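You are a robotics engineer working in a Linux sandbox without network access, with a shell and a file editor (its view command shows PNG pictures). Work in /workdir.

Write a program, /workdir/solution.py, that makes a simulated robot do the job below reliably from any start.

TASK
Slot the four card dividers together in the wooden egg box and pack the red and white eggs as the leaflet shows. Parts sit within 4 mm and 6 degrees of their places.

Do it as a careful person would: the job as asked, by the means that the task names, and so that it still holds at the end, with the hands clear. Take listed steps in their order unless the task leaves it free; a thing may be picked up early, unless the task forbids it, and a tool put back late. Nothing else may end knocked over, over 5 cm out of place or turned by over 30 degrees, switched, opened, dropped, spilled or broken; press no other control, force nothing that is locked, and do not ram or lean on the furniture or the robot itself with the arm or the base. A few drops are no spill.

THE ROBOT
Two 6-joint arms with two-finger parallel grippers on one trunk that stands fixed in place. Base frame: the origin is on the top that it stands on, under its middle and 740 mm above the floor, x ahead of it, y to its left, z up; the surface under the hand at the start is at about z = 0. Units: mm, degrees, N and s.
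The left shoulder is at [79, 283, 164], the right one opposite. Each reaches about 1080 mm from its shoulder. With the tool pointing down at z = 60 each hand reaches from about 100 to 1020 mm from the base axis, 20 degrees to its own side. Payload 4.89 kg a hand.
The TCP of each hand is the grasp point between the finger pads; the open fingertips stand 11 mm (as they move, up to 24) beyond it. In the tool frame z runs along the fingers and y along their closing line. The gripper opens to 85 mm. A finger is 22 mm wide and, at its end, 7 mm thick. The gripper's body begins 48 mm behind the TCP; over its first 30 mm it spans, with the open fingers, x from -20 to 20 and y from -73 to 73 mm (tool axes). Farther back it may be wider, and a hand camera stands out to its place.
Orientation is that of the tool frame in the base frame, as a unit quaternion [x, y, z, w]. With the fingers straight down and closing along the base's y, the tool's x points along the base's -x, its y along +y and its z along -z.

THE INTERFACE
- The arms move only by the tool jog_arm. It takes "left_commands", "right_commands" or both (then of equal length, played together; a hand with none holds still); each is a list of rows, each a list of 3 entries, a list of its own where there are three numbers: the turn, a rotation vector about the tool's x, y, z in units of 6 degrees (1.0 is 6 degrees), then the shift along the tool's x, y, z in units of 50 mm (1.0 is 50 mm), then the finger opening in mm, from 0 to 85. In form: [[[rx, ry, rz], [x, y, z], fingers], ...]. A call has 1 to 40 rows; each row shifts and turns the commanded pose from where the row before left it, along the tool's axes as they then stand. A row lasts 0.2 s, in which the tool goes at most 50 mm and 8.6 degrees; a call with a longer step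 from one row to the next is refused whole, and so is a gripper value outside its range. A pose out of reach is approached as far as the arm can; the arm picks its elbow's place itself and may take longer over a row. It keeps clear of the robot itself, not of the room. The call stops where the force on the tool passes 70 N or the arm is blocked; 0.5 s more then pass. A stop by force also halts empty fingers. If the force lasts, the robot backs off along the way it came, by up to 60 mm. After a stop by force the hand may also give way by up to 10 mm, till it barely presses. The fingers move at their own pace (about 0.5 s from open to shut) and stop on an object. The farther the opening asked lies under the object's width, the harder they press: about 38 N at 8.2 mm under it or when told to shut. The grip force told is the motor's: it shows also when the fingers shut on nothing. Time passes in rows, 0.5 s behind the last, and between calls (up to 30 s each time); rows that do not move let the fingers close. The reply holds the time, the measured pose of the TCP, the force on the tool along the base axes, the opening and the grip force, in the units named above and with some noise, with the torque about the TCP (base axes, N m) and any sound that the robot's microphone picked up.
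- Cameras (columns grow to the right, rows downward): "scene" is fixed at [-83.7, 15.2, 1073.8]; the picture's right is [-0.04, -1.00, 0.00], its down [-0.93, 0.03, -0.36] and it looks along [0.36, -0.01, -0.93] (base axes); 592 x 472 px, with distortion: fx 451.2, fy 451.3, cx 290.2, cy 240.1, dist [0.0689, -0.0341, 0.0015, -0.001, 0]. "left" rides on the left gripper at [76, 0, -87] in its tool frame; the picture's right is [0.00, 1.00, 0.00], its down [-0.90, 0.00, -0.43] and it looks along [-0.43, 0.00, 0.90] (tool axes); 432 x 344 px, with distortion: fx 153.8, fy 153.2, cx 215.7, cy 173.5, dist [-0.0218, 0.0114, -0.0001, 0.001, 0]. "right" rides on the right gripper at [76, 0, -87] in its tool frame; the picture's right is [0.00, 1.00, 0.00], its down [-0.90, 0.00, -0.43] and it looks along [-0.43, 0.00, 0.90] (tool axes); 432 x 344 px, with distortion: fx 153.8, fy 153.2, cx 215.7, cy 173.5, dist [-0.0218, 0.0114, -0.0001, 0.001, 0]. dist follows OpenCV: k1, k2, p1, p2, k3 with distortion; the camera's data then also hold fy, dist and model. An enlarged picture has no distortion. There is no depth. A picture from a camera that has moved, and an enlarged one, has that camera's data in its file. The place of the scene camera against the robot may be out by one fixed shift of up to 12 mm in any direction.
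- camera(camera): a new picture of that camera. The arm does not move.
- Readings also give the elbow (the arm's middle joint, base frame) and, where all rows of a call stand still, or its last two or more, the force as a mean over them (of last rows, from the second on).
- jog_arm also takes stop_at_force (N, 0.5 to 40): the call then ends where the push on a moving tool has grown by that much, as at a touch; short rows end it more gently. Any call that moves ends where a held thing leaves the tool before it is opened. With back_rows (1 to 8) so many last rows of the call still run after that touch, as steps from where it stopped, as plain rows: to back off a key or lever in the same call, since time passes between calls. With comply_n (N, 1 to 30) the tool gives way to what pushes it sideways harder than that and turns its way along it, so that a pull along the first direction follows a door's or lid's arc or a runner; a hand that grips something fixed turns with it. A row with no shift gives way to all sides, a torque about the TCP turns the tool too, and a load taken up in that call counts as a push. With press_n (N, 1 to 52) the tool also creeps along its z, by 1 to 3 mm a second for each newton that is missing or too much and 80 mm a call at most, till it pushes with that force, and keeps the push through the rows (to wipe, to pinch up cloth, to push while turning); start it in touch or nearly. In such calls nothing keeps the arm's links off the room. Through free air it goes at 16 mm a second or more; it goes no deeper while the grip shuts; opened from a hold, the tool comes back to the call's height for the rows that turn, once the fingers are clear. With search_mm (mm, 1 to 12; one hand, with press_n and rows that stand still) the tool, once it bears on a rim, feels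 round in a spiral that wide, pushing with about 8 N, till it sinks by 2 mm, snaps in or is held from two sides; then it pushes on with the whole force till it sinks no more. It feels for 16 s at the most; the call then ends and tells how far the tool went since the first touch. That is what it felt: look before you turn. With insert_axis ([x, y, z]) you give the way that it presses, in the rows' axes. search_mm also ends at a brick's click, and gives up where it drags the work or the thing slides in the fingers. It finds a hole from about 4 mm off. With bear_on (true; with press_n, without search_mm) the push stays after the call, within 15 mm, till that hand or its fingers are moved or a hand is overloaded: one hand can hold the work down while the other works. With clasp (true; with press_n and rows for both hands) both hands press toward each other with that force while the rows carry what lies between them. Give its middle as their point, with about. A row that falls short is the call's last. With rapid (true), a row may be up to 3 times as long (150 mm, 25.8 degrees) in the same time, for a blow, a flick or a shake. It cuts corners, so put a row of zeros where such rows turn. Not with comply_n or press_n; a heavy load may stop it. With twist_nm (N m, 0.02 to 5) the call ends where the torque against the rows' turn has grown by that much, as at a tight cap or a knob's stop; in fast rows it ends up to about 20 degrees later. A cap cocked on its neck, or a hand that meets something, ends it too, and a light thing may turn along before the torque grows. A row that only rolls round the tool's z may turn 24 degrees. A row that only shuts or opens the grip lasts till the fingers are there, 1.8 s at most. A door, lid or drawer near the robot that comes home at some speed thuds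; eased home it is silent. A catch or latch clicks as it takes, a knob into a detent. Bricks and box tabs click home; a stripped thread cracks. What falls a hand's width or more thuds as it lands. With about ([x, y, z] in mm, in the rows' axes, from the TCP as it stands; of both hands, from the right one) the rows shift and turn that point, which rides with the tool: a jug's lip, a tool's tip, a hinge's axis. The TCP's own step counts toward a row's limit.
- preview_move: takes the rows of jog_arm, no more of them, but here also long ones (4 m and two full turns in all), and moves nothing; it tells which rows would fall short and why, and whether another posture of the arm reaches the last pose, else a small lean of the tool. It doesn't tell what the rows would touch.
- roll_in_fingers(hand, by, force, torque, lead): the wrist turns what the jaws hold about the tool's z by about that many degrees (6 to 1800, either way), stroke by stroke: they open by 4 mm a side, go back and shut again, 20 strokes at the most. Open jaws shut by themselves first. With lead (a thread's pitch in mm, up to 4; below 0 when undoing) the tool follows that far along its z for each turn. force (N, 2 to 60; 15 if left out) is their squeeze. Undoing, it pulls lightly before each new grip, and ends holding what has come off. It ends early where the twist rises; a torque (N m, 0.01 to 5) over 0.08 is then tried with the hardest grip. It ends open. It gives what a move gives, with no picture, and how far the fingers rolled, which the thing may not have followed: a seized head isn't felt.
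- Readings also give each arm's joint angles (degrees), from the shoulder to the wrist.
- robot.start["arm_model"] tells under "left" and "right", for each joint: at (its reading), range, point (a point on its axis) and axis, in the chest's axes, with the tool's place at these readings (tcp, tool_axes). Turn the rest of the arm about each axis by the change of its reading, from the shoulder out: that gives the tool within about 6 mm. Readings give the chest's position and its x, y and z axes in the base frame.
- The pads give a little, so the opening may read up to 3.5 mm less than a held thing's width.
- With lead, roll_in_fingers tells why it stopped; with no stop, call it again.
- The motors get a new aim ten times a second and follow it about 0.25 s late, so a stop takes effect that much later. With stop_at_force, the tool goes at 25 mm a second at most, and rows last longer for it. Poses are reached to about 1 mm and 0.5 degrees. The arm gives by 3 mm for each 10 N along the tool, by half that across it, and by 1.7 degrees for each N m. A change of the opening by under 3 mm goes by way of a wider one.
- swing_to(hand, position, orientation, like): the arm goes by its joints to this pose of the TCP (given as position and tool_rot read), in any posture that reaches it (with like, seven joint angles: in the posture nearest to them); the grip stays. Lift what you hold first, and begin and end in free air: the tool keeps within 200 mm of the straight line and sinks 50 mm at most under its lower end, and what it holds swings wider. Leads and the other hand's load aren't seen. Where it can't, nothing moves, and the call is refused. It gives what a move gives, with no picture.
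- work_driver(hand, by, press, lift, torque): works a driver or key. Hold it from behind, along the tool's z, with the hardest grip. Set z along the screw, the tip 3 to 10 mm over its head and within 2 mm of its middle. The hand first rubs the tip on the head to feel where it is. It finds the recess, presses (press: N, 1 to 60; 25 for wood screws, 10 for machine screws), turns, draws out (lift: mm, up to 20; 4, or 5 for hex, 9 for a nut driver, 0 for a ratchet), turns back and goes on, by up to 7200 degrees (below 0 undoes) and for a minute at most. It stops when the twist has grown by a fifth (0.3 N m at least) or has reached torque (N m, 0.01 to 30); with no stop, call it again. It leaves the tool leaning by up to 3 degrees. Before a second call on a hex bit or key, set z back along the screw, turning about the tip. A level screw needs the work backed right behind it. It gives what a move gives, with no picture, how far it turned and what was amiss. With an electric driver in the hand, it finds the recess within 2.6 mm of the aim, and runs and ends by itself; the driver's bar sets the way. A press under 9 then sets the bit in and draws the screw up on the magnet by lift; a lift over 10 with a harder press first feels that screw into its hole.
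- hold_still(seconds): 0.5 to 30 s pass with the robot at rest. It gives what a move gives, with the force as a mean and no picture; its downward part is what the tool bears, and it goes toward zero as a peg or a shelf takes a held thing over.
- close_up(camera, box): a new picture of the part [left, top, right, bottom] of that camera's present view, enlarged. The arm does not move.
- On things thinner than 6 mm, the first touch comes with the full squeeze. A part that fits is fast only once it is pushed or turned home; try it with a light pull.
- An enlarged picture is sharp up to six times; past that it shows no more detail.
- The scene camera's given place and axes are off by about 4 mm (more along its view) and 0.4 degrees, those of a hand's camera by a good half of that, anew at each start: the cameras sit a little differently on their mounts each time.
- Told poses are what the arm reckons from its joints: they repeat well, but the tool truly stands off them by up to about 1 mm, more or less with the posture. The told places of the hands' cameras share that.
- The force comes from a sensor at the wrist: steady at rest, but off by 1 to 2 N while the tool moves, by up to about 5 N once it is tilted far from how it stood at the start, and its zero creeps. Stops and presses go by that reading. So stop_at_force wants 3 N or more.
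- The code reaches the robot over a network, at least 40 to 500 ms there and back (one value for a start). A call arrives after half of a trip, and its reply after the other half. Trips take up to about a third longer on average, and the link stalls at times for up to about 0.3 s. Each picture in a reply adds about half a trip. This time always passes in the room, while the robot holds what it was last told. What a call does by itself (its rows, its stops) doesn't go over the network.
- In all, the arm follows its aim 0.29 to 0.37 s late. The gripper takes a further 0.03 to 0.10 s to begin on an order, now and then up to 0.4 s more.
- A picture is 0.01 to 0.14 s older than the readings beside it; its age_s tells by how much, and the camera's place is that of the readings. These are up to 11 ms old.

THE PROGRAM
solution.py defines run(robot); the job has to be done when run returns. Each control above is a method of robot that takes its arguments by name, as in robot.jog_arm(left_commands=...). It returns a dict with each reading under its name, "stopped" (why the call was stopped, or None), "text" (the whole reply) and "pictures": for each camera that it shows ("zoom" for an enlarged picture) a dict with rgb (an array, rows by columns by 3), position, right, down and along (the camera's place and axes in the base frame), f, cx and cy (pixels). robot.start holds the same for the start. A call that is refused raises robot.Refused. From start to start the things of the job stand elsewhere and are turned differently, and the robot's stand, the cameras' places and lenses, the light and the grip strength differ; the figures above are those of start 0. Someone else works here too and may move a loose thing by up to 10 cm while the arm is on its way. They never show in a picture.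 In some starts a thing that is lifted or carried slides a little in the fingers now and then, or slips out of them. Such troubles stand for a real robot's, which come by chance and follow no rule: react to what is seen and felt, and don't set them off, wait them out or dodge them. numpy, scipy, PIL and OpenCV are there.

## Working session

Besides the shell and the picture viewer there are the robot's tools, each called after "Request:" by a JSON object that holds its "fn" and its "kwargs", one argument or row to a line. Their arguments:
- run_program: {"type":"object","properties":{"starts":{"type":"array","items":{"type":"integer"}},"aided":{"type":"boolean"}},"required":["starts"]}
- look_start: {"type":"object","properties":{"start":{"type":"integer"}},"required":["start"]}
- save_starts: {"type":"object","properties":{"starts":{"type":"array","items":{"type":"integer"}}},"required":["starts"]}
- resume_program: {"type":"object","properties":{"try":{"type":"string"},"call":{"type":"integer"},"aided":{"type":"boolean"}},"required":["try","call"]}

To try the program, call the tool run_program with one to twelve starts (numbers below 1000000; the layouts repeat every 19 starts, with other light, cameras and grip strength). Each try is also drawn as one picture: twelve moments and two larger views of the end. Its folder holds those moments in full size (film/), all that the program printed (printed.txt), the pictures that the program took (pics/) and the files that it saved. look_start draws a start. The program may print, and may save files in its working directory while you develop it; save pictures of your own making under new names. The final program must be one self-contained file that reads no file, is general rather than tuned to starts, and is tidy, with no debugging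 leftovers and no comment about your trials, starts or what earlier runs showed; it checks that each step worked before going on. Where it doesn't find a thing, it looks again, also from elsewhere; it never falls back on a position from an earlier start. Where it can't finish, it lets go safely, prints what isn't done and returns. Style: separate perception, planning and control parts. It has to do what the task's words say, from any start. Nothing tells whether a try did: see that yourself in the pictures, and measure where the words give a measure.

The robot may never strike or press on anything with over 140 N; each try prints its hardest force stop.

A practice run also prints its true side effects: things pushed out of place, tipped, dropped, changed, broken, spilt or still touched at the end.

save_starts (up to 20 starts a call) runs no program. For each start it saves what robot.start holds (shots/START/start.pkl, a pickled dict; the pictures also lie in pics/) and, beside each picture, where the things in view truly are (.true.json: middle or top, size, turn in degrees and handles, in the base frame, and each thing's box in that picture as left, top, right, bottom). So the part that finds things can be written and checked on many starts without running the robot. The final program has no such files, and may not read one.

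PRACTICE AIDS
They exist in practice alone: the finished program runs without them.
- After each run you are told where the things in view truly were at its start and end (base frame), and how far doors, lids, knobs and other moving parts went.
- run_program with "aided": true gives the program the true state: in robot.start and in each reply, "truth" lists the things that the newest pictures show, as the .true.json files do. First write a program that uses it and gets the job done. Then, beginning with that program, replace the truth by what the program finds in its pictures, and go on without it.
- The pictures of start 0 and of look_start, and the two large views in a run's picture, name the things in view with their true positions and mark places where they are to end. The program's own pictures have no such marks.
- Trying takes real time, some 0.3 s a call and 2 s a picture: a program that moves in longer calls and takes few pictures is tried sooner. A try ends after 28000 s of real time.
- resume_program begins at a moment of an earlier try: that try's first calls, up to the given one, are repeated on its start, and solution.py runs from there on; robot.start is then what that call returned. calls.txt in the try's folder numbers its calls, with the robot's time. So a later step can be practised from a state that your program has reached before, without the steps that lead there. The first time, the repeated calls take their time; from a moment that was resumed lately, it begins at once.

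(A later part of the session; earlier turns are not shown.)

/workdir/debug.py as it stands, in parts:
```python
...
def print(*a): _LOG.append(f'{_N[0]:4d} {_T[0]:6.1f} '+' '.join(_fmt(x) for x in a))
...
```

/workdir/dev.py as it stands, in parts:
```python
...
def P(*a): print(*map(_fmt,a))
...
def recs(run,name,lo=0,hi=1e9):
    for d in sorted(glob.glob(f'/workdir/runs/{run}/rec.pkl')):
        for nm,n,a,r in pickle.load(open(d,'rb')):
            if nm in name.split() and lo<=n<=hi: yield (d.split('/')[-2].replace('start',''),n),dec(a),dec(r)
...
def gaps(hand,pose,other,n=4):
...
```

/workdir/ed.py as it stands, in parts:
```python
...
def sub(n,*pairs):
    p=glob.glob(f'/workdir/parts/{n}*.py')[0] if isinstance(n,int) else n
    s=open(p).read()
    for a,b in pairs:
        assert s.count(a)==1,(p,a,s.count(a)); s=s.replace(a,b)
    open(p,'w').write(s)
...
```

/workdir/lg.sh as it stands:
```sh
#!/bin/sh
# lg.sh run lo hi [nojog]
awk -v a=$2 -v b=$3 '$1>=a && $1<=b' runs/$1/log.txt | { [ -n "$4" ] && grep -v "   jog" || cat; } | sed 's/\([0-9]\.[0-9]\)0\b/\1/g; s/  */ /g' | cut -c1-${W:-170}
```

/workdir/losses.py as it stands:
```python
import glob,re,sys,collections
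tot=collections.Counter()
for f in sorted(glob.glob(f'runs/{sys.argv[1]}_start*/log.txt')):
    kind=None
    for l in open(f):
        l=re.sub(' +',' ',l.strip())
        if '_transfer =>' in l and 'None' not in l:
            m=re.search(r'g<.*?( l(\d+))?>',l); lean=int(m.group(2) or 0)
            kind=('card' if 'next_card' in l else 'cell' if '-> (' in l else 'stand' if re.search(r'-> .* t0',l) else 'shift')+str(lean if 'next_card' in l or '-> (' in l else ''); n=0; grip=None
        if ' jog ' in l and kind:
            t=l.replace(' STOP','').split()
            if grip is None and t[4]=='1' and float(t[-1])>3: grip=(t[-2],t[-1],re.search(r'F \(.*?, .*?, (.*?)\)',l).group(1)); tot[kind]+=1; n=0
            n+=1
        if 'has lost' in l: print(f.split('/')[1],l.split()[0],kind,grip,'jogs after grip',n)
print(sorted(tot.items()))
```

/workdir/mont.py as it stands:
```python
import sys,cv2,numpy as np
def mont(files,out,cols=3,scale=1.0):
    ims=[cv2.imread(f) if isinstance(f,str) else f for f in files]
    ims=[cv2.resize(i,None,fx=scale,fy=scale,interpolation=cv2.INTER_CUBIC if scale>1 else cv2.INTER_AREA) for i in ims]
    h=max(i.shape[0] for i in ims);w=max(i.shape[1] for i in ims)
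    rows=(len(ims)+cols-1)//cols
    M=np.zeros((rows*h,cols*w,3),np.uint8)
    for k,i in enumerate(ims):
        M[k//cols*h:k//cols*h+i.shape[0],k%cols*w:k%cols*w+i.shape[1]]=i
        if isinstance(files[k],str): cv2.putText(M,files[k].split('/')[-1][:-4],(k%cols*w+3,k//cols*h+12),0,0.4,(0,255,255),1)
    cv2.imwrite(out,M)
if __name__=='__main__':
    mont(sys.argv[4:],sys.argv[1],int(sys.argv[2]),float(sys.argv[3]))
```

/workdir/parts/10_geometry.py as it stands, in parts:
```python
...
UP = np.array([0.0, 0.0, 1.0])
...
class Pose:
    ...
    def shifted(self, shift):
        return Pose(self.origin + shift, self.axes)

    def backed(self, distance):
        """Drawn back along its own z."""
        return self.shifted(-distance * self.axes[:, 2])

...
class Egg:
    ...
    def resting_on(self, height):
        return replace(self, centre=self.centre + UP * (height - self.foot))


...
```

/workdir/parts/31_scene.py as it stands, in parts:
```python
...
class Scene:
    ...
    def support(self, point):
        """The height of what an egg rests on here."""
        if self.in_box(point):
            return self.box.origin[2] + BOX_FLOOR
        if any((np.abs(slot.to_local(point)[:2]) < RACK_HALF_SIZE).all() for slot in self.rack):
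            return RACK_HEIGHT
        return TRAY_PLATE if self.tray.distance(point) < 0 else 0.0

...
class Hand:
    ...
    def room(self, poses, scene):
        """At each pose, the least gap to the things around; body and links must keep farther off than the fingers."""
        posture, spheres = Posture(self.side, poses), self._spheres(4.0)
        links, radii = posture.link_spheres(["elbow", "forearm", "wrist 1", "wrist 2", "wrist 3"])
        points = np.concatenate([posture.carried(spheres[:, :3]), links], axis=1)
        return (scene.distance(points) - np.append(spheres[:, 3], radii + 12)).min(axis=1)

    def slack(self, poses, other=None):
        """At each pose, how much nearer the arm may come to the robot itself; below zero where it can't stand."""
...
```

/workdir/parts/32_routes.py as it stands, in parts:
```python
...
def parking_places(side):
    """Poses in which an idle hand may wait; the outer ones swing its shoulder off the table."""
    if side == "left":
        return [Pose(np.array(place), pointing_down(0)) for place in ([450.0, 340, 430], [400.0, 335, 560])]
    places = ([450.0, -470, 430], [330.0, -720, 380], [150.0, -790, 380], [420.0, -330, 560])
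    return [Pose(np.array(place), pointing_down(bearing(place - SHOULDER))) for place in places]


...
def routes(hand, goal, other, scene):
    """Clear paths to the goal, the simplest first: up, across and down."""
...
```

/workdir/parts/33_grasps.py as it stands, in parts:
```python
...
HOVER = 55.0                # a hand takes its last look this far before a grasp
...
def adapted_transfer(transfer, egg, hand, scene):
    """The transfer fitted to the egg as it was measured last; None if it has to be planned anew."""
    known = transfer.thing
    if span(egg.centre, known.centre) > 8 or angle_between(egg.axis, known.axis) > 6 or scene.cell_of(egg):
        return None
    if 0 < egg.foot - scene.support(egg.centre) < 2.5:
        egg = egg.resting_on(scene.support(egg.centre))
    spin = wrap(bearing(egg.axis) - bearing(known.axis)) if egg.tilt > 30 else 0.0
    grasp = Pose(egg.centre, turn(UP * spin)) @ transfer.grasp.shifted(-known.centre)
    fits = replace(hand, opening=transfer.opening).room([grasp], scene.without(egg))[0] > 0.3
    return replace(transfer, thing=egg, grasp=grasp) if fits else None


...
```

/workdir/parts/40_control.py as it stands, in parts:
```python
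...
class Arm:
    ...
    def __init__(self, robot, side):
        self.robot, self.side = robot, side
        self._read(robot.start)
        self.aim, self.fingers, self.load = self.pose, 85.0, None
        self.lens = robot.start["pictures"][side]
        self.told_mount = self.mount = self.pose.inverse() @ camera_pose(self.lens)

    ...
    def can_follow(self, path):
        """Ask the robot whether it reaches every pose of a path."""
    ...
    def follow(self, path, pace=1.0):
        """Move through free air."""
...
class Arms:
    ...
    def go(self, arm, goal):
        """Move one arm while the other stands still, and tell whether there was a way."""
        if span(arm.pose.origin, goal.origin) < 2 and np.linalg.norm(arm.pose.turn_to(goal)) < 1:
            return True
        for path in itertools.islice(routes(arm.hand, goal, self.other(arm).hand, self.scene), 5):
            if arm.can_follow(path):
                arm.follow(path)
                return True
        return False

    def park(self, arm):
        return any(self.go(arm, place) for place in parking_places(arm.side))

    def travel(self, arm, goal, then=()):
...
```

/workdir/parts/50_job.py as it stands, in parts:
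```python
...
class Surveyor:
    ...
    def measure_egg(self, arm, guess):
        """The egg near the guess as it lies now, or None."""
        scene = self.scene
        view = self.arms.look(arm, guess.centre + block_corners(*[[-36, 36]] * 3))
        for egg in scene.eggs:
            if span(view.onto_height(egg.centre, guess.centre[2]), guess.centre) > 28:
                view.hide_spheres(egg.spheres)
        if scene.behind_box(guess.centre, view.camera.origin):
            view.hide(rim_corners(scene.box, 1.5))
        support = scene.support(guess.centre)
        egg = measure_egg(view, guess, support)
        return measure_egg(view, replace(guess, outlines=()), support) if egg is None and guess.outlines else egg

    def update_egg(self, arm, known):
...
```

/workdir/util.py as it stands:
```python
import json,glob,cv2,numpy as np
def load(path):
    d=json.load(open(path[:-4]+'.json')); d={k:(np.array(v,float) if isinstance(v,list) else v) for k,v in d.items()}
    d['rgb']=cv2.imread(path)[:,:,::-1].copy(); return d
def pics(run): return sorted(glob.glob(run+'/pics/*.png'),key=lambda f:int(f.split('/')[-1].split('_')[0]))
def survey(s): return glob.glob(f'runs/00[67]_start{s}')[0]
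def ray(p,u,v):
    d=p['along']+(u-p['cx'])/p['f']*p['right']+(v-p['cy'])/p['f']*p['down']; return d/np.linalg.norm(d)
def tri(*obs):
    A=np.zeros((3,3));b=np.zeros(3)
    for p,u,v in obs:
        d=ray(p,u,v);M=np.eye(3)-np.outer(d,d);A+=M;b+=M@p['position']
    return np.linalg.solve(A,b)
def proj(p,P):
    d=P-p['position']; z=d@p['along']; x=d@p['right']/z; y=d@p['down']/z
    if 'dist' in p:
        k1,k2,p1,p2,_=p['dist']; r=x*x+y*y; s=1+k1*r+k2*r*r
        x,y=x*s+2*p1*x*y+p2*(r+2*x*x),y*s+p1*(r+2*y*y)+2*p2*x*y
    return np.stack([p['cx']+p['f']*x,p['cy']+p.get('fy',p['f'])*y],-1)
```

```bash
cd /workdir && W=170 ./lg.sh 021_start73 340 372 | cut -c1-170 | head -70; python3 losses.py 021 | tail -12; cat dev.py
```

```text
 340 455.6 jog r 5 (353.4, -253.9, 170.3) F (0.0, -0.4, 0.1) M (0.05, 0.0, 0.0) 62.1 0.1 
 341 455.6 measure_egg W[ 332.1 -274.6 34.2] t0 4.0 => None
 341 455.6 measure_egg W[ 332.1 -274.6 34.2] t0 4.0 => None
 341 455.6 Looking again: an egg isn't where it was.
 341 455.6 # survey
 343 459.5 jog r 11 (339.9, -169.6, 439.5) F (-0.1, -0.6, 0.2) M (0.08, -0.01, 0.01) 62.1 0.1 
 344 459.5 search_box => <[278.5 25.2 0. ] y1.0>
 345 459.5 measure_egg W[ 295. -291. 26.] t0 4.0 => None
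 346 459.5 measure_egg W[ 229. -294. 26.] t0 4.0 => None
 346 459.5 # take_egg
 346 459.5 next_egg_transfer => left W[ 81.9 -279.1 29.8] t0 g<[ 81.9 -279.1 49.9] y49.2> o62 -> (0, 1) c134
 348 466.0 jog r 19 (150.7, -790.5, 379.7) F (0.3, -0.3, 0.0) M (0.03, 0.06, -0.03) 62.1 0.0 
 350 471.2 jog l 22 (82.4, -279.0, 105.0) F (0.3, 0.0, 0.2) M (0.01, 0.06, 0.0) 62.3 0.1 
 351 471.2 measure_egg W[ 81.9 -279.1 29.8] t0 0.0 => W[ 81.9 -278.1 30.5] t0
 352 472.7 jog l 2 (82.8, -278.5, 94.0) F (-0.4, 0.2, 0.4) M (-0.02, -0.04, 0.0) 62.3 0.0 
 353 475.6 jog l 11 6.0 (82.5, -278.3, 49.0) F (-0.1, 0.1, 0.7) M (0.0, -0.01, 0.01) 62.3 0.1 
 354 477.2 jog l 1 (82.6, -278.3, 49.2) F (0.4, -0.1, 0.3) M (0.01, 0.05, 0.0) 42.3 32.7 
 355 478.1 jog l 1 (82.6, -278.3, 49.2) F (0.3, 0.6, 0.3) M (-0.08, 0.06, -0.01) 42.3 32.4 
 356 479.8 jog l 5 (82.6, -278.3, 64.3) F (0.4, -0.1, -0.9) M (0.04, 0.06, -0.02) 42.3 32.6 
 356 479.8 # set_egg_down left
 358 484.3 jog l 18 (333.8, 28.4, 128.3) F (0.3, -0.6, -0.5) M (0.08, 0.04, -0.01) 42.3 33.0 
 359 484.3 fit_box => <[281.1 26.6 -0.1] y-89.6>
 360 484.3 held_egg W[-0.3 -0.7 20.2] t180 b93 => W[-0.9 -0.2 19.7] t179 b-159
 361 486.0 jog l 3 (333.2, 27.6, 117.6) F (0.2, -0.1, -0.5) M (0.02, 0.04, -0.01) 42.3 33.0 
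 362 490.1 jog l 22 3.5 (333.3, 27.9, 64.7) F (0.2, -0.1, 1.0) M (0.0, 0.06, 0.0) 42.3 32.4 STOP
 363 491.2 jog l 1 (333.3, 27.9, 64.6) F (0.0, 0.5, 0.0) M (-0.08, 0.0, 0.0) 49.9 0.0 
 364 493.3 jog l 7 (332.5, 27.0, 119.9) F (0.2, -0.2, 0.0) M (0.04, 0.04, -0.02) 49.9 0.0 
 365 493.3 measure_egg W[333.9 27.2 45. ] t2 b-82 13.85 => W[333.8 27.5 44.5] t0
 365 493.3 # take_egg
 365 493.3 next_egg_transfer => left W[ 81.9 -278.1 30.5] t0 g<[ 81.9 -278.1 50.7] y123.3> o62 -> (1, 0) c135
 367 497.9 jog l 13 (82.4, -278.9, 107.1) F (0.3, 0.1, -0.1) M (-0.02, 0.06, -0.01) 62.1 0.1 
 368 497.9 measure_egg W[ 81.9 -278.1 30.5] t0 0.0 => None
 368 497.9 measure_egg W[ 81.9 -278.1 30.5] t0 0.0 => None
 370 501.0 jog l 10 (82.6, -308.7, 170.7) F (-0.1, 0.2, 0.1) M (-0.03, 0.01, -0.01) 62.1 0.1 
 371 501.0 measure_egg W[ 81.9 -278.1 30.5] t0 0.0 => None
 371 501.0 measure_egg W[ 81.9 -278.1 30.5] t0 0.0 => None
 371 501.0 Looking again: an egg isn't where it was.
 371 501.0 # survey
 371 501.0 # take_egg
 371 501.0 next_egg_transfer => right W[88.2 15.7 29.7] t0 g<[93.9 15.9 38.4] y-177.2 l24> o62 -> W[110. 115. 29.] t0 c279 [1.8s]
 371 501.0 Looking again: the right hand has no clear way.
 371 501.0 # survey
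 371 501.0 # take_egg
 371 501.0 next_egg_transfer => right W[88.2 15.7 29.7] t0 g<[93.6 17.4 38.4] y17.8 l24> o62 -> W[110. 115. 29.] t0 c287 [2.0s]
 371 501.0 Looking again: the right hand has no clear way.
 371 501.0 # survey
 371 501.0 # take_egg
 371 501.0 next_egg_transfer => right W[88.2 15.7 29.7] t0 g<[93.9 15.9 38.4] y2.8 l24> o62 -> W[110. 115. 29.] t0 c359 [3.6s]
 371 501.0 Looking again: the right hand has no clear way.
 371 501.0 # survey
 371 501.0 # take_egg
 371 501.0 next_egg_transfer => right W[88.2 15.7 29.7] t0 g<[93.9 15.9 38.4] y-177.2 l24> o62 -> W[110. 115. 29.] t0 c359 [3.7s]
 371 501.0 Looking again: the right hand has no clear way.
 371 501.0 # survey
 371 501.0 # take_egg
 371 501.0 next_egg_transfer => right W[88.2 15.7 29.7] t0 g<[98.1 18.8 35. ] y-162.3 l48> o62 -> W[ 455. -245. 29.] t0 c392 [3.8s]
 371 501.0 Looking again: the right hand has no clear way.
 371 501.0 # survey
 371 501.0 # take_egg
 371 501.0 next_egg_transfer => right W[88.2 15.7 29.7] t0 g<[98.1 18.8 35. ] y-162.3 l48> o62 -> W[ 455. -245. 29.] t0 c435 [4.1s]
 371 501.0 Looking again: the right hand has no clear way.
 371 501.0 # survey
 371 501.0 # take_egg
 371 501.0 next_egg_transfer => right W[88.2 15.7 29.7] t0 g<[93.9 15.9 38.4] y2.8 l24> o62 -> W[110. 115. 29.] t0 c439 [4.1s]
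 371 501.0 Looking again: the right hand has no clear way.
 371 501.0 # clear_away
 371 501.0 Not done: 0 dividers and 1 eggs are not in their places.
021_start48 196 cell0 ('40.50', '14.60', '1.10') jogs after grip 5
021_start48 436 cell0 ('42.10', '22.70', '1.60') jogs after grip 5
021_start74 147 card0 ('2.80', '23.00', '0.10') jogs after grip 5
021_start74 261 cell0 ('41.30', '26.40', '3.00') jogs after grip 4
[('card0', 37), ('card10', 7), ('card20', 3), ('card30', 2), ('cell0', 109), ('cell8', 16), ('shift', 16), ('stand', 20)]
import glob,time
for f in sorted(glob.glob('/workdir/parts/*.py')): exec(compile(open(f).read(),f,'exec'))
from util import load,pics,survey
from mont import mont
import json
np.set_printoptions(precision=2,suppress=True,linewidth=200)
_a=np.radians(25.4)
M0=Pose(CAMERA_IN_TOOL,np.array([[0,1,0],[-np.cos(_a),0,-np.sin(_a)],[-np.sin(_a),0,np.cos(_a)]]).T)
def vload(f,opening=85):
    p=load(f); cam=Pose(p['position'],np.array([p['right'],p['down'],p['along']]).T)
    v=View(p,cam@M0.inverse(),M0,opening); return v
def img(v): return np.clip(np.nan_to_num(np.exp(v.logs)-8),0,255).astype(np.uint8)[:,:,::-1].copy()
def poly(im,v,P,c=(0,255,0),closed=True):
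    uv=v.project(P)
    if np.isfinite(uv).all(): cv2.polylines(im,[np.round(uv*16).astype(np.int32)],closed,c,1,cv2.LINE_AA,4)
def drawbox(im,v,b,c=(0,255,0)):
    for h in (BOX_INNER,BOX_OUTER): poly(im,v,b.to_world([[h,h,42],[h,-h,42],[-h,-h,42],[-h,h,42]]),c)
def drawegg(im,v,e,o=None,c=(0,255,0)):
    _,basis=_across_sight(v,e.centre); spokes=np.stack([np.cos(OUTLINE_ANGLES),np.sin(OUTLINE_ANGLES)],-1)@basis; r=np.full(60,24.)
    for _ in range(5): r-=Outline(v.camera.origin,unit(e.centre+spokes*r[:,None]-v.camera.origin),0,0).misfit(e.centre,e.axis)
    poly(im,v,e.centre+spokes*r[:,None],c); poly(im,v,np.array([e.centre,e.centre+29*e.axis]),c)
    if o is not None:
        for uv in v.project(o.origin+o.rays*200): cv2.circle(im,tuple(np.round(uv).astype(int)),1,(255,0,0),-1)
import pickle,sys,os
exec(open('/workdir/debug.py').read().split('def _fmt(x):')[1].split('_memo={}')[0].join(['def _fmt(x):','']))
np.set_printoptions(precision=1,suppress=True,linewidth=200)
def P(*a): print(*map(_fmt,a))
def dec(x):
    if isinstance(x,(list,tuple)): return type(x)(map(dec,x))
    if isinstance(x,dict) and '_t' in x:
        t=x['_t']
        if t=='View':
            pic={**x['picture'],'rgb':cv2.imdecode(x['picture']['rgb'],-1)}; tool=dec(x['tool'])
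            v=View(pic,tool,tool.inverse()@dec(x['camera']),x['opening']); v.logs[cv2.imdecode(x['mask'],-1)>0]=np.nan; v._n=x['n']; v.truth=x['truth']; v.raw=pic['rgb'][:,:,::-1].copy(); v.pic=pic; return v
        if t=='Patch': return Patch(cv2.imdecode(x['mask'],-1)>0)
        if t=='groove': return GROOVES[x['k']]
        return globals()[t](**{k:dec(v) for k,v in x.items() if k!='_t' and k in globals()[t].__dataclass_fields__})
    return x
def recs(run,name,lo=0,hi=1e9):
    for d in sorted(glob.glob(f'/workdir/runs/{run}/rec.pkl')):
        for nm,n,a,r in pickle.load(open(d,'rb')):
            if nm in name.split() and lo<=n<=hi: yield (d.split('/')[-2].replace('start',''),n),dec(a),dec(r)
def label(im,t): cv2.putText(im,str(t),(3,16),0,0.55,(255,255,255),1,cv2.LINE_AA); return im
def true_egg(v,c):
    T=[t for t in (v.truth or []) if 'ed egg' in t['name'] and span(t['centre'],c)<25]
    return min(T,key=lambda t:span(t['centre'],c)) if T else None
def gaps(hand,pose,other,n=4):
    po=Posture(hand.side,[pose]); sp=replace(hand,load=None)._spheres(0.0); out=[]
    parts={nm:po.link_spheres([nm]) for nm in ["shoulder","upper arm","elbow","forearm","wrist 1","wrist 2","wrist 3"]}; parts['hand']=(po.carried(sp[:,:3]),sp[:,3])
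    for nm,(p,r) in parts.items():
        d=(post_distance(p)-r)[0]; out.append((d.min(),nm+'-post@'+str(np.round(p[0,d.argmin()]).astype(int))))
        for o in other.posture.rods: out.append(((other.posture.distance(p,[o])-r).min(),nm+'-o.'+o))
        if nm[0] in 'wh':
            for o in ["foot","column","shoulder","upper arm"]+['forearm']*(nm=='hand'): out.append(((po.distance(p,[o])-r).min(),nm+'-'+o))
    return ' '.join(f'{n}:{d:.0f}' for d,n in sorted(out)[:n])
```

```bash
cd /workdir && cat > t1.py <<'E'
from dev import *
(k,a,r)=next(recs('021_start73','next_egg_transfer',371,371))
(R,L),scene=a
P(L.pose,R.pose)
print('slack',L.slack([L.pose],R),L.slack([L.pose]),'room',L.room([L.pose],scene), gaps(L,L.pose,R))
print('R slack',R.slack([R.pose],L),R.room([R.pose],scene),gaps(R,R.pose,L))
for lift in (0,20,45,70,95,150):
    p=L.pose.shifted(UP*lift); print(lift,L.slack([p],R),L.room([p],scene),gaps(L,p,R))
for pl in parking_places('left'):
    print(next((len(p) for p in routes(L,pl,R,scene)),None))
E
python3 t1.py; cat parts/30_arm_model.py
```

```text
<[  82.6 -308.7  170.7] y90.3> <[ 150.7 -790.5  379.7] y104.0>
slack [0.6] [72.4] room [152.2] hand-o.column:28 wrist 3-o.elbow:32 wrist 3-o.upper arm:33 wrist 2-o.upper arm:35
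R slack [-36.2] [361.2] elbow-o.wrist 3:32 upper arm-o.wrist 3:33 upper arm-o.wrist 2:35 forearm-o.wrist 3:50
0 [0.6] [152.2] hand-o.column:28 wrist 3-o.elbow:32 wrist 3-o.upper arm:33 wrist 2-o.upper arm:35
20 [-14.5] [172.2] wrist 3-o.elbow:12 wrist 3-o.forearm:30 wrist 3-o.upper arm:32 wrist 2-o.elbow:32
45 [-39.1] [197.2] wrist 3-o.elbow:-12 wrist 3-o.forearm:5 wrist 2-o.elbow:8 wrist 2-o.forearm:25
70 [-63.3] [222.2] wrist 3-o.elbow:-36 wrist 3-o.forearm:-19 wrist 2-o.elbow:-17 wrist 2-o.forearm:-0
95 [-86.7] [247.2] wrist 3-o.elbow:-60 wrist 3-o.forearm:-44 wrist 2-o.elbow:-41 wrist 2-o.forearm:-25
150 [-111.4] [302.2] wrist 2-o.elbow:-84 wrist 3-o.elbow:-81 wrist 2-o.forearm:-78 wrist 3-o.forearm:-75
None
None
# =============================================================================
# Planning: the robot's shape
# =============================================================================

SHOULDER = np.array([60.0, -420.0, 164.0])      # of the right arm; the left one is its mirror image
UPPER_ARM, FOREARM, WRIST_LINK, TOOL_LENGTH = 425.0, 392.0, 100.0, 242.0
UPPER_ARM_OFFSET, FOREARM_OFFSET, WRIST_OFFSET = 138.0, 7.0, 134.0
JOINT_LOW = np.array([-165.0, -90.0, 12.0, -60.0, 18.0, -171.0])
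JOINT_HIGH = np.array([165.0, 108.0, 161.0, 268.0, 162.0, 171.0])
MIRROR = {"right": np.array([1.0, 1.0, 1.0]), "left": np.array([1.0, -1.0, 1.0])}
POST_BLOCKS = [block_corners([-52, 52], [-52, 52], [0, 50]), block_corners([-76, 76], [-38, 38], [85, 115]),
               np.concatenate([block_corners([x - 22, x + 22], [-22, 22], [z]) for x, z in ((-8, 110), (-105, 400))])]


def rod_distance(points, start, end, radius):
    """Distance of points from a rod with round ends."""
    along = end - start
    share = np.clip(dot(points - start, along) / dot(along, along), 0, 1)
    return np.linalg.norm(points - start - share[..., None] * along, axis=-1) - radius


def block_distance(points, centre, half_size):
    """Signed distance of points from a block along the axes."""
    excess = np.abs(points - centre) - half_size
    return np.linalg.norm(np.maximum(excess, 0), axis=-1) + np.minimum(excess.max(axis=-1), 0)


def post_distance(points):
    """Distance from the post that stands between the arms."""
    foot = np.maximum(np.linalg.norm(points[..., :2], axis=-1) - 51, points[..., 2] - 50)
    bracket = block_distance(points, [0, 0, 100], [71, 34, 13])
    neck = rod_distance(points, UP * 50, UP * 80, 42)
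    pole = rod_distance(points, np.array([-8.0, 0, 110]), np.array([-270.0, 0, 900]), 30)
    return np.minimum.reduce([foot, bracket, neck, pole])


class Posture:
    """Joint angles and links of one arm for a list of tool poses, with the elbow up."""

    def __init__(self, side, poses):
        mirror = MIRROR[side]
        self.origins = np.array([pose.origin for pose in poses])
        self.axes = np.array([pose.axes for pose in poses])
        tool_x, tool_z = self.axes[:, :, 0] * mirror, self.axes[:, :, 2] * mirror
        wrist = self.origins * mirror - TOOL_LENGTH * tool_z
        x, y, _ = (wrist - SHOULDER).T
        swing = np.arctan2(y, x) - np.arcsin(np.minimum(WRIST_OFFSET / np.hypot(x, y), 1))
        outward = np.stack([np.cos(swing), np.sin(swing), np.zeros_like(swing)], axis=-1)
        inward = np.cross(UP, outward)
        link = unit(np.cross(tool_z, inward))
        knuckle = wrist - WRIST_LINK * link
        out, rise = dot(knuckle - SHOULDER, outward), knuckle[:, 2] - SHOULDER[2]
        cosine = (out ** 2 + rise ** 2 - UPPER_ARM ** 2 - FOREARM ** 2) / (2 * UPPER_ARM * FOREARM)
        bend = np.arccos(np.clip(cosine, -1, 1))
        lean = np.arctan2(out, rise) - np.arctan2(FOREARM * np.sin(bend), UPPER_ARM + FOREARM * np.cos(bend))
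        nod = lean + bend + np.arctan2(link[:, 2], dot(link, outward))
        roll = np.arctan2(dot(np.cross(tool_x, link), tool_z), -dot(link, tool_x))
        self.joints = np.degrees(np.stack([swing, lean, bend, nod, np.arccos(dot(tool_z, inward)), roll], axis=-1))
        self.in_range = ((self.joints > JOINT_LOW) & (self.joints < JOINT_HIGH)).all(axis=1)
        self.in_range &= np.hypot(x, y) > WRIST_OFFSET + 25

        elbow = SHOULDER + UPPER_ARM * (np.sin(lean)[:, None] * outward + np.cos(lean)[:, None] * UP)
        forearm_end = knuckle - (WRIST_OFFSET - FOREARM_OFFSET) * inward
        hub = np.broadcast_to(SHOULDER, wrist.shape)
        rods = {
            "foot": (hub - UP * 164, hub - UP * 150, 76),
            "column": (hub - UP * 150, hub + UP * 20, 62),
            "shoulder": (hub + 38 * inward, hub + 158 * inward, 62),
            "upper arm": (hub + UPPER_ARM_OFFSET * inward, elbow + UPPER_ARM_OFFSET * inward, 52),
            "elbow": (elbow + 20 * inward, elbow + 150 * inward, 60),
            "forearm": (elbow + FOREARM_OFFSET * inward, forearm_end, 42),
            "wrist 1": (forearm_end - 20 * inward, knuckle, 42),
            "wrist 2": (knuckle - 20 * link, wrist, 42),
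            "wrist 3": (wrist - 20 * tool_z, wrist + 70 * tool_z, 42),
        }
        self.rods = {name: ((a * mirror)[:, None], (b * mirror)[:, None], r) for name, (a, b, r) in rods.items()}

    def link_spheres(self, names):
        """Centres (pose, sphere, 3) and radii of spheres strung along these links."""
        centres, radii = [], []
        for name in names:
            start, end, radius = self.rods[name]
            count = int(np.linalg.norm(end[0] - start[0]) / 35) + 2
            centres.append(start + np.linspace(0, 1, count)[:, None] * (end - start))
            radii += [radius + 3] * count
        return np.concatenate(centres, axis=1), np.array(radii)

    def carried(self, points):
        """Where points of the tool frame lie at each pose."""
        return np.einsum("nij,kj->nki", self.axes, points) + self.origins[:, None]

    def distance(self, points, names=None):
        return np.minimum.reduce([rod_distance(points, *self.rods[name]) for name in names or self.rods])


def tool_pose(side, joints):
    """The tool's pose at these joint angles."""
    lean, bend, nod, wag, roll = np.radians(joints[1:])
    outward = heading(joints[0])
    inward = np.cross(UP, outward)
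    link = np.cos(nod - lean - bend) * outward + np.sin(nod - lean - bend) * UP
    tool_z = np.cos(wag) * inward + np.sin(wag) * np.cross(inward, link)
    tool_x = np.sin(roll) * np.cross(link, tool_z) - np.cos(roll) * link
    origin = (SHOULDER + (UPPER_ARM * np.sin(lean) + FOREARM * np.sin(lean + bend)) * outward
              + (UPPER_ARM * np.cos(lean) + FOREARM * np.cos(lean + bend)) * UP
              + WRIST_OFFSET * inward + WRIST_LINK * link + TOOL_LENGTH * tool_z)
    origin, tool_x, tool_z = np.array([origin, tool_x, tool_z]) * MIRROR[side]
    return Pose(origin, np.column_stack([tool_x, np.cross(tool_z, tool_x), tool_z]))


def finger_spheres(opening):
    """Rows of x, y, z and radius that cover the pads and their carriers, in the tool frame."""
    face, tip = opening / 2, fingertip_reach(opening)
    rows = [(x, face + y, tip - back, 1.0) for x in (-10, -5, 0, 5, 10) for y in (1, 6.5)
            for back in (1, 7, 14, 22, 30, 37)]
    rows += [(x, face + 10, tip - back, 4.0) for x in (-3.5, 3.5) for back in (10, 18, 26, 34)]
    rows += [(x, face + y, tip - 47, 8.0) for x in (-7, 7) for y in (8, 17, 26)]
    return np.concatenate([np.array(rows), np.array(rows) * [1, -1, 1, 1]])


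def hand_spheres(opening):
    """The same for the finger linkage, the gripper's body and its camera."""
    face, tip = opening / 2, fingertip_reach(opening)
    knee = np.array([min(56 + face / 3, 62), -63 - 0.55 * face])
    rows = [(x, y, z, 10.0) for x in (-10, 10) for y, z in np.linspace([face + 24, tip - 52], knee, 4)]
    rows += [(0, 22, -72, 25.0), (-42, 7, -90, 15.0), (-42, 7, -110, 15.0), (81, 6, -97, 20.0)]
    middle = [(0, 0, -68, 22.0), (0, 0, -110, 41.0), (0, 0, -140, 41.0), (52, 0, -110, 12.0)]
    return np.concatenate([np.array(rows), np.array(rows) * [1, -1, 1, 1], middle])
```

```bash
cd /workdir && cat parts/23_eggs.py; cat ed.py
```

```text
# =============================================================================
# Perception: eggs
# =============================================================================

OUTLINE_ANGLES = np.linspace(0, 2 * np.pi, 60, endpoint=False)
OUTLINE_SPOKES = np.stack([np.cos(OUTLINE_ANGLES), np.sin(OUTLINE_ANGLES)], axis=-1)
LEAST_AGREEMENT = 0.6
HIGHEST_PERCH = 55.0        # a fallen egg may rest this far up on other things


@dataclass(frozen=True, eq=False)
class Outline:
    """The lines of sight that graze an egg in one picture."""
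    origin: np.ndarray
    rays: np.ndarray
    noise: float
    share: float        # of the outline in sight that showed an edge

    def misfit(self, centre, axis):
        offsets = centre + EGG_SPHERE_PLACES[:, None] * axis - self.origin
        squares = (offsets ** 2).sum(axis=1) - (self.rays @ offsets.T) ** 2
        return (np.sqrt(np.maximum(squares, 0)) - EGG_SPHERE_RADII).min(axis=1)


def spot_eggs(view):
    """Red and white blobs of an egg's size, as upright eggs that still have to be confirmed."""
    points = MAP_POINTS + UP * 26
    logs = view.sample(points) - view.table_colour()
    seen = np.isfinite(logs[..., 0])
    logs = np.nan_to_num(logs).astype(np.float32)
    red = cv2.distanceTransform((redness(logs) > 0.35).astype(np.uint8), cv2.DIST_L2, 5) * MAP_STEP
    pale = np.where(redness(logs) < 0.2, logs[..., 2], np.minimum(logs[..., 2], 0))
    white = cv2.erode(pale, disc(3)) - cv2.morphologyEx(cv2.medianBlur(pale, 5), cv2.MORPH_OPEN, disc(12))
    white *= cv2.blur(coolness(logs), (5, 5)) > 0.1
    eggs = []
    for colour, score, least in (("red", red, 11.0), ("white", white, 0.25)):
        score = score * seen
        smooth = cv2.GaussianBlur(score, (0, 0), 2.0)
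        while smooth.max() > 0.45 * least and len(eggs) < 30:
            place = np.unravel_index(smooth.argmax(), smooth.shape)
            if score[place] > least:
                eggs.append(Egg(colour, points[place], UP))
            smooth[np.linalg.norm(points - points[place], axis=-1) < 31] = 0
    return eggs


def _across_sight(view, point):
    sight = unit(point - view.camera.origin)
    first = unit(np.cross(view.camera.axes[:, 1], sight))
    return sight, np.array([first, np.cross(sight, first)])


def _egg_colour(logs, colour):
    return redness(logs) if colour == "red" else logs[..., 2] + 0.5 * coolness(logs) - redness(logs)


def _ellipse_radii(major, direction):
    angles = OUTLINE_ANGLES - direction
    return 1 / np.hypot(np.cos(angles) / major, np.sin(angles) / EGG_RADIUS)


def rough_outline(view, egg, reach):
    """The ellipse of an egg's size with the best edge near the egg: its middle, radii and long axis."""
    _, basis = _across_sight(view, egg.centre)
    steps = np.arange(-reach - 32.0, reach + 32.1, 0.5)
    image = _egg_colour(view.sample(egg.centre + grid(steps, steps)[..., :2] @ basis), egg.colour)
    slopes = np.nan_to_num(np.stack([ndimage.gaussian_filter(image, 2.0, order=order, truncate=2.5)
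                                     for order in ((1, 0), (0, 1))], axis=-1))[::2, ::2] * 2
    slopes /= np.linalg.norm(slopes, axis=-1, keepdims=True) + 0.06
    shifts = grid(np.arange(-reach, reach + 1), np.arange(-reach, reach + 1))[..., :2].reshape(-1, 1, 2)
    best_score, best = -np.inf, None
    for major, direction in itertools.product((22.0, 23.7, 25.4, 27.1, 28.8), np.arange(12) * np.pi / 12):
        ring = OUTLINE_SPOKES * _ellipse_radii(major, direction)[:, None]
        tangents = unit(np.roll(ring, -1, axis=0) - np.roll(ring, 1, axis=0))
        cells = np.round(shifts + ring - steps[0]).astype(int)
        score = dot(slopes[cells[..., 0], cells[..., 1]], tangents[:, ::-1] * [-1, 1]).mean(axis=1)
        if score.max() > best_score:
            best_score, best = score.max(), (shifts[score.argmax(), 0], major, direction)
    shift, major, direction = best
    return egg.centre + shift @ basis, _ellipse_radii(major, direction), heading(np.degrees(direction))[:2] @ basis


def trace_outline(view, colour, middle, radii, reach):
    """The sharpest edge within reach of an expected outline."""
    _, basis = _across_sight(view, middle)
    step = 0.15
    offsets = np.arange(-reach - 1.5, reach + 1.5, step)
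    bands = []
    for spread in np.linspace(-0.035, 0.035, 5):
        angles = OUTLINE_ANGLES + spread
        spokes = np.stack([np.cos(angles), np.sin(angles)], axis=-1) @ basis
        lengths = np.interp(angles, OUTLINE_ANGLES, radii, period=2 * np.pi)[:, None] + offsets
        bands.append(view.sample(middle + spokes[:, None] * lengths[..., None]))
    colours = np.exp(np.mean(bands, axis=0))
    blur = min(max(0.25, 0.6 * view.pixel_size(middle)), 0.5) / step
    slopes = -ndimage.gaussian_filter1d(colours, blur, axis=1, order=1) / colours.mean(axis=1, keepdims=True) / step
    any_edge = slopes[..., 0] * 0.5 if colour == "red" else np.linalg.norm(slopes, axis=-1) * 0.35
    strength = np.maximum(_egg_colour(slopes, colour), any_edge)
    in_sight = np.isfinite(strength).all(axis=1)
    inside = np.flatnonzero(np.abs(offsets) <= reach)
    points = []
    for k in np.flatnonzero(in_sight):
        peak = inside[strength[k, inside].argmax()]
        if inside[0] < peak < inside[-1] and strength[k, peak] > (0.09 if colour == "red" else 0.07):
            length = radii[k] + offsets[0] + step * peak_place(strength[k], peak)
            points.append(middle + length * heading(np.degrees(OUTLINE_ANGLES[k]))[:2] @ basis)
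    rays = unit(np.reshape(points, (-1, 3)) - view.camera.origin)
    return Outline(view.camera.origin, rays, 0.12 + 0.2 * view.pixel_size(middle), len(rays) / max(in_sight.sum(), 1))


def retrace_outline(view, egg, reach):
    """The edge near where this egg's outline would be."""
    spokes = OUTLINE_SPOKES @ _across_sight(view, egg.centre)[1]
    radii = np.full(len(spokes), 24.0)
    for _ in range(5):
        rays = unit(egg.centre + spokes * radii[:, None] - view.camera.origin)
        radii -= Outline(view.camera.origin, rays, 0.0, 0.0).misfit(egg.centre, egg.axis)
    return trace_outline(view, egg.colour, egg.centre, radii, reach)


def fit_egg(outlines, guess, axis_play, support=None, place_play=30.0):
    """The egg that fits the outlines, and the cost of that fit.

    The last outline fixes the place; the earlier ones may shift a little and mainly tell the axis.
    The plays say how far axis and place are expected to differ from the guess.
    """
    first = unit(np.cross(guess.axis, [0.6, 0.8, 0.1]))
    sideways = np.array([first, np.cross(guess.axis, first)])

    def egg_of(values):
        return Egg(guess.colour, guess.centre + values[:3], unit(guess.axis + np.radians(values[3:5]) @ sideways))

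    def residuals(values):
        egg = egg_of(values)
        slips = np.append(values[5:], np.zeros(3)).reshape(-1, 3)
        misfits = np.concatenate([outline.misfit(egg.centre + slip, egg.axis) / outline.noise
                                  for outline, slip in zip(outlines, slips)])
        robust = 0.5 * misfits / np.sqrt(1 + (misfits / 2.5) ** 2)
        resting = [] if support is None else [(egg.foot - support) / 0.8]
        return np.concatenate([robust, values[:3] / place_play, values[3:5] / axis_play, values[5:] / 1.2, resting])

    fit = least_squares(residuals, np.zeros(2 + 3 * len(outlines)), max_nfev=25)
    return egg_of(fit.x), 2 * fit.cost


def agreement(outline, egg):
    """The share of the outline in sight that lies where this egg would have it."""
    on_egg = np.abs(outline.misfit(egg.centre, egg.axis)) < 3 * outline.noise
    return on_egg.mean() * outline.share if on_egg.sum() >= 16 else 0.0


def stands_out(view, egg):
    """Whether the egg's place has more of its colour than the surroundings, unlike an empty cup of the tray."""
    spokes = OUTLINE_SPOKES @ _across_sight(view, egg.centre)[1]
    inside, around = (_egg_colour(view.sample(egg.centre + spokes * radii[:, None, None]), egg.colour)
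                      for radii in (np.arange(2, 19, 2), np.arange(30, 36, 2)))
    inside, around = inside[np.isfinite(inside)], around[np.isfinite(around)]
    return len(inside) > 0 and (len(around) == 0 or np.median(inside) - np.percentile(around, 25) > 0.22)


def measure_egg(view, guess, support, reach=12):
    """An egg near the guess, upright or not, that rests at this height or on something higher; or None."""
    earlier = guess.outlines[-2:]
    middle, radii, long_axis = rough_outline(view, guess, reach)
    outline = trace_outline(view, guess.colour, middle, radii, 2.8)
    if len(outline.rays) < 16:
        return None
    sight, _ = _across_sight(view, middle)
    tilted = [np.cos(angle) * sight + np.sin(angle) * long_axis for angle in np.radians([-125, -55, 55, 125])]
    results = []
    for (axis, play), rest in itertools.product([(UP, 0.1)] + [(axis, 200.0) for axis in tilted + [guess.axis]],
                                                (support, None)):
        egg = Egg(guess.colour, middle, axis).resting_on(support)
        egg = replace(egg, centre=view.onto_height(middle, egg.centre[2]))
        egg, _ = fit_egg([replace(o, noise=1.0) for o in [*earlier, outline]], egg, play, rest)
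        egg, cost = fit_egg([*earlier, outline], egg, play, rest)
        unlikely = 0 if play < 1 else 10 if 55 < egg.tilt < 125 else 18
        if rest is None:
            raised = 0.02 * span(view.camera.origin, middle) < egg.foot - support < HIGHEST_PERCH
            unlikely += 20 + 0.3 * cost if raised else np.inf
        results.append((cost * (1 if play < 1 else 1.25) + unlikely, egg, play, rest))

    def refined(egg, play, rest):
        outlines = (*earlier, retrace_outline(view, egg, 1.2))
        return replace(fit_egg(outlines, egg, play, rest)[0], outlines=outlines)

    eggs = [refined(*min(results, key=lambda result: result[0])[1:])]
    if earlier and guess.tilt > 5:
        eggs.append(refined(fit_egg([outline], guess, 0.1, support, 2.0)[0], 200.0, support))
    egg = max(eggs, key=lambda egg: min(agreement(egg.outlines[-1], egg), 0.9))
    return egg if agreement(egg.outlines[-1], egg) >= LEAST_AGREEMENT and stands_out(view, egg) else None


def held_egg(view, load):
    """How an egg sits in the fingers now, in the tool's frame; None if the picture doesn't tell."""
    guess = load.moved(view.tool)
    middle, radii, _ = rough_outline(view, guess, 10)
    outline = trace_outline(view, guess.colour, middle, radii, 2.8)
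    if len(outline.rays) < 16:
        return None
    egg, _ = fit_egg([replace(outline, noise=1.0)], guess, 3.0, place_play=5.0)
    outline = retrace_outline(view, egg, 1.2)
    egg, _ = fit_egg([outline], replace(egg, axis=guess.axis), 3.0, place_play=5.0)
    return egg.moved(view.tool.inverse()) if agreement(outline, egg) >= LEAST_AGREEMENT else None


import glob
def sub(n,*pairs):
    p=glob.glob(f'/workdir/parts/{n}*.py')[0] if isinstance(n,int) else n
    s=open(p).read()
    for a,b in pairs:
        assert s.count(a)==1,(p,a,s.count(a)); s=s.replace(a,b)
    open(p,'w').write(s)
def put(n,start,end,new):
    """replace from the line starting with `start` up to (not incl.) `end` (None: to the end of file)"""
    p=glob.glob(f'/workdir/parts/{n}*.py')[0]
    s=open(p).read(); assert s.count(start)==1,(start,s.count(start)); i=s.index(start); j=len(s) if end is None else s.index(end,i+1)
    open(p,'w').write(s[:i]+new+s[j:])
def add(n,new):
    p=glob.glob(f'/workdir/parts/{n}*.py')[0]; open(p,'a').write(new)
```

```bash
cd /workdir && grep -n "resting_on(scene.support" parts/*.py; grep -n "trail" parts/*.py; grep -n "def resting_on" -A4 parts/10_geometry.py; grep -n "class Egg" -A50 parts/10_geometry.py | head -70
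```

```text
parts/33_grasps.py:330:        egg = egg.resting_on(scene.support(egg.centre))
187:    def resting_on(self, height):
188-        return replace(self, centre=self.centre + UP * (height - self.foot))
189-
190-
191-@dataclass(frozen=True, eq=False)
154:class Egg:
155-    """An egg; its axis runs from the blunt end to the tip."""
156-    colour: str
157-    centre: np.ndarray
158-    axis: np.ndarray
159-    outlines: tuple = ()        # as the cameras have seen it lie
160-
161-    @property
162-    def tilt(self):
163-        return angle_between(self.axis, UP)
164-
165-    @property
166-    def spheres(self):
167-        """Rows of x, y, z and radius."""
168-        return np.column_stack([self.centre + EGG_SPHERE_PLACES[:, None] * self.axis, EGG_SPHERE_RADII])
169-
170-    @property
171-    def belly(self):
172-        """The middle of its widest ring."""
173-        return self.spheres[np.argmax(EGG_SPHERE_RADII), :3]
174-
175-    @property
176-    def foot(self):
177-        """The height of what it rests on; it lies a little lower on its side than its outline suggests."""
178-        return float((self.spheres[:, 2] - EGG_SPHERE_RADII).min() + 1.7 * np.hypot(*self.axis[:2]))
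179-
180-    def width(self, direction):
181-        places = EGG_SPHERE_PLACES * (self.axis @ direction)
182-        return float((places + EGG_SPHERE_RADII).max() - (places - EGG_SPHERE_RADII).min())
183-
184-    def moved(self, pose):
185-        return Egg(self.colour, pose.to_world(self.centre), pose.axes @ self.axis)
186-
187-    def resting_on(self, height):
188-        return replace(self, centre=self.centre + UP * (height - self.foot))
189-
190-
191-@dataclass(frozen=True, eq=False)
192-class Card:
193-    """A divider; its pose lies in the middle of the edge that belongs on top, with x along that edge."""
194-    pose: Pose
195-    slots_up: bool
196-    fallen: bool = False
197-
198-    @property
199-    def centre(self):
200-        return self.pose.to_world(CARD_MIDDLE.origin)
201-
202-    @property
203-    def face(self):
204-        """The normal of its upper face."""
```

```bash
cd /workdir && cat > t1.py <<'E'
from ed import *
sub(33,('''    if 0 < egg.foot - scene.support(egg.centre) < 2.5:
        egg = egg.resting_on(scene.support(egg.centre))
''',''))
sub(50,('''        return measure_egg(view, replace(guess, outlines=()), support) if egg is None and guess.outlines else egg
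''','''        if egg is None and guess.outlines:
            egg = measure_egg(view, replace(guess, outlines=()), support)
        return egg.resting_on(support) if egg is not None and 0 < egg.foot - support < 2.5 else egg
'''))
sub(40,('''        self.aim, self.fingers, self.load = self.pose, 85.0, None
''','''        self.aim, self.fingers, self.load = self.pose, 85.0, None
        self.trail = []     # the poses that it set out from, the latest first
'''),('''            if arm.can_follow(path):
                arm.follow(path)
''','''            if arm.can_follow(path):
                arm.trail = [arm.pose] + arm.trail[:2]
                arm.follow(path)
'''),('''        return any(self.go(arm, place) for place in parking_places(arm.side))
''','''        """Take a hand to a waiting place; if it is hemmed in, first back to where it came from."""
        return any(self.go(arm, start) and any(self.go(arm, place) for place in parking_places(arm.side))
                   for start in [arm.pose] + arm.trail)
'''))
E
python3 t1.py; cat > t1.py <<'E'
from dev import *
(k,a,r)=next(recs('021_start73','next_egg_transfer',371,371))
(R,L),scene=a
(k,a2,r2)=next(recs('021_start73','next_egg_transfer',365,365))
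hov=r2.grasp.backed(HOVER); prev=a2[0][1].pose
t=time.time()
print(next((len(p) for p in routes(L,hov,R,scene)),None),time.time()-t)
L2=replace(L,pose=hov)
for pl in parking_places('left')+[prev]:
    print(next((len(p) for p in routes(L2,pl,R,scene)),None),time.time()-t)
L3=replace(L,pose=prev)
for pl in parking_places('left'):
    print(next((len(p) for p in routes(L3,pl,R,scene)),None),time.time()-t)
E
python3 t1.py; W=170 ./lg.sh 021_start77 445 500 n | head -50
```

```text
12 0.046056509017944336
70 0.11277055740356445
73 0.16308856010437012
37 0.26068758964538574
43 0.3506755828857422
50 0.4242260456085205
 447 691.2 measure_egg W[204.9 37.9 46.2] t0 16.01 => None
 447 691.2 Looking again: an egg isn't where it was.
 447 691.2 # survey
 450 695.7 search_box => <[253.1 36.7 0. ] y-1.0>
 451 695.7 measure_egg W[ 103.2 -214.1 31.3] t0 0.0 => None
 451 695.7 measure_egg W[ 103.2 -214.1 31.3] t0 0.0 => None
 452 695.7 measure_egg W[ 229. -237. 26.] t0 4.0 => None
 453 695.7 measure_egg W[ 229. -114. 26.] t0 4.0 => None
 453 695.7 # take_egg
 453 695.7 next_egg_transfer => right W[ 431.9 -205. 21.2] t115 b1 g<[ 430.1 -205. 35.9] y180.0> o62 -> W[ 455. -245. 20.4] t90 b1 c522 [3.0s]
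 456 704.7 measure_egg W[ 431.9 -205. 21.2] t115 b1 0.0 => W[ 431.4 -204.5 22.3] t115 b1
 461 715.5 # set_egg_down right
 461 715.5 Looking again: the spot for the egg can't be reached.
 461 715.5 # set_egg_down right
 461 715.5 Looking again: the spot for the egg can't be reached.
 461 715.5 # put_aside right
 461 715.5 table_release => <[ 470. -305. 38.] y179.5>
 466 728.9 # survey
 469 732.7 search_box => <[253.1 36.7 0. ] y-1.0>
 470 732.7 measure_egg W[ 431.4 -204.5 22.3] t115 b1 0.0 => None
 470 732.7 measure_egg W[ 431.4 -204.5 22.3] t115 b1 0.0 => None
 471 732.7 measure_egg W[ 466. -312. 26.] t0 0.0 => W[ 473.1 -308.6 21. ] t115 b1
 471 732.7 # take_egg
 471 732.7 next_egg_transfer => right W[ 473.1 -308.6 21. ] t115 b1 g<[ 471.3 -308.6 35.8] y180.0> o62 -> W[ 470. -365. 20.4] t90 b1 c523 [3.2s]
 474 741.4 measure_egg W[ 473.1 -308.6 21. ] t115 b1 0.0 => W[ 472.3 -306. 22.5] t115 b1
 479 751.5 # set_egg_down right
 479 751.5 Looking again: the spot for the egg can't be reached.
 479 751.5 # set_egg_down right
 479 751.5 Looking again: the spot for the egg can't be reached.
 479 751.5 # put_aside right
 479 751.5 table_release => <[ 500. -410. 36.8] y179.1>
 484 764.3 # survey
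 487 768.3 search_box => <[253.1 36.7 0. ] y-1.0>
 488 768.3 measure_egg W[ 472.3 -306. 22.5] t115 b1 0.0 => None
 488 768.3 measure_egg W[ 472.3 -306. 22.5] t115 b1 0.0 => None
 489 768.3 measure_egg W[ 496. -420. 26.] t0 0.0 => W[ 502.4 -412. 21.3] t115 b1
 490 768.3 measure_egg W[ 229. -240. 26.] t0 4.0 => None
 491 768.3 measure_egg W[ 229. -294. 26.] t0 4.0 => None
 491 768.3 # take_egg
 491 768.3 next_egg_transfer => right W[ 502.4 -412. 21.3] t115 b1 g<[ 500.5 -412. 36. ] y180.0> o62 -> W[ 560. -410. 20.4] t90 b46 c519 [5.8s]
 494 781.3 measure_egg W[ 502.4 -412. 21.3] t115 b1 0.0 => W[ 502.4 -409.2 22.5] t115 b0
 499 791.5 # set_egg_down right
 499 791.5 Looking again: the spot for the egg can't be reached.
 499 791.5 # set_egg_down right
 499 791.5 Looking again: the spot for the egg can't be reached.
 499 791.5 # put_aside right
 499 791.5 table_release => <[ 500. -515. 37.6] y179.0>
```

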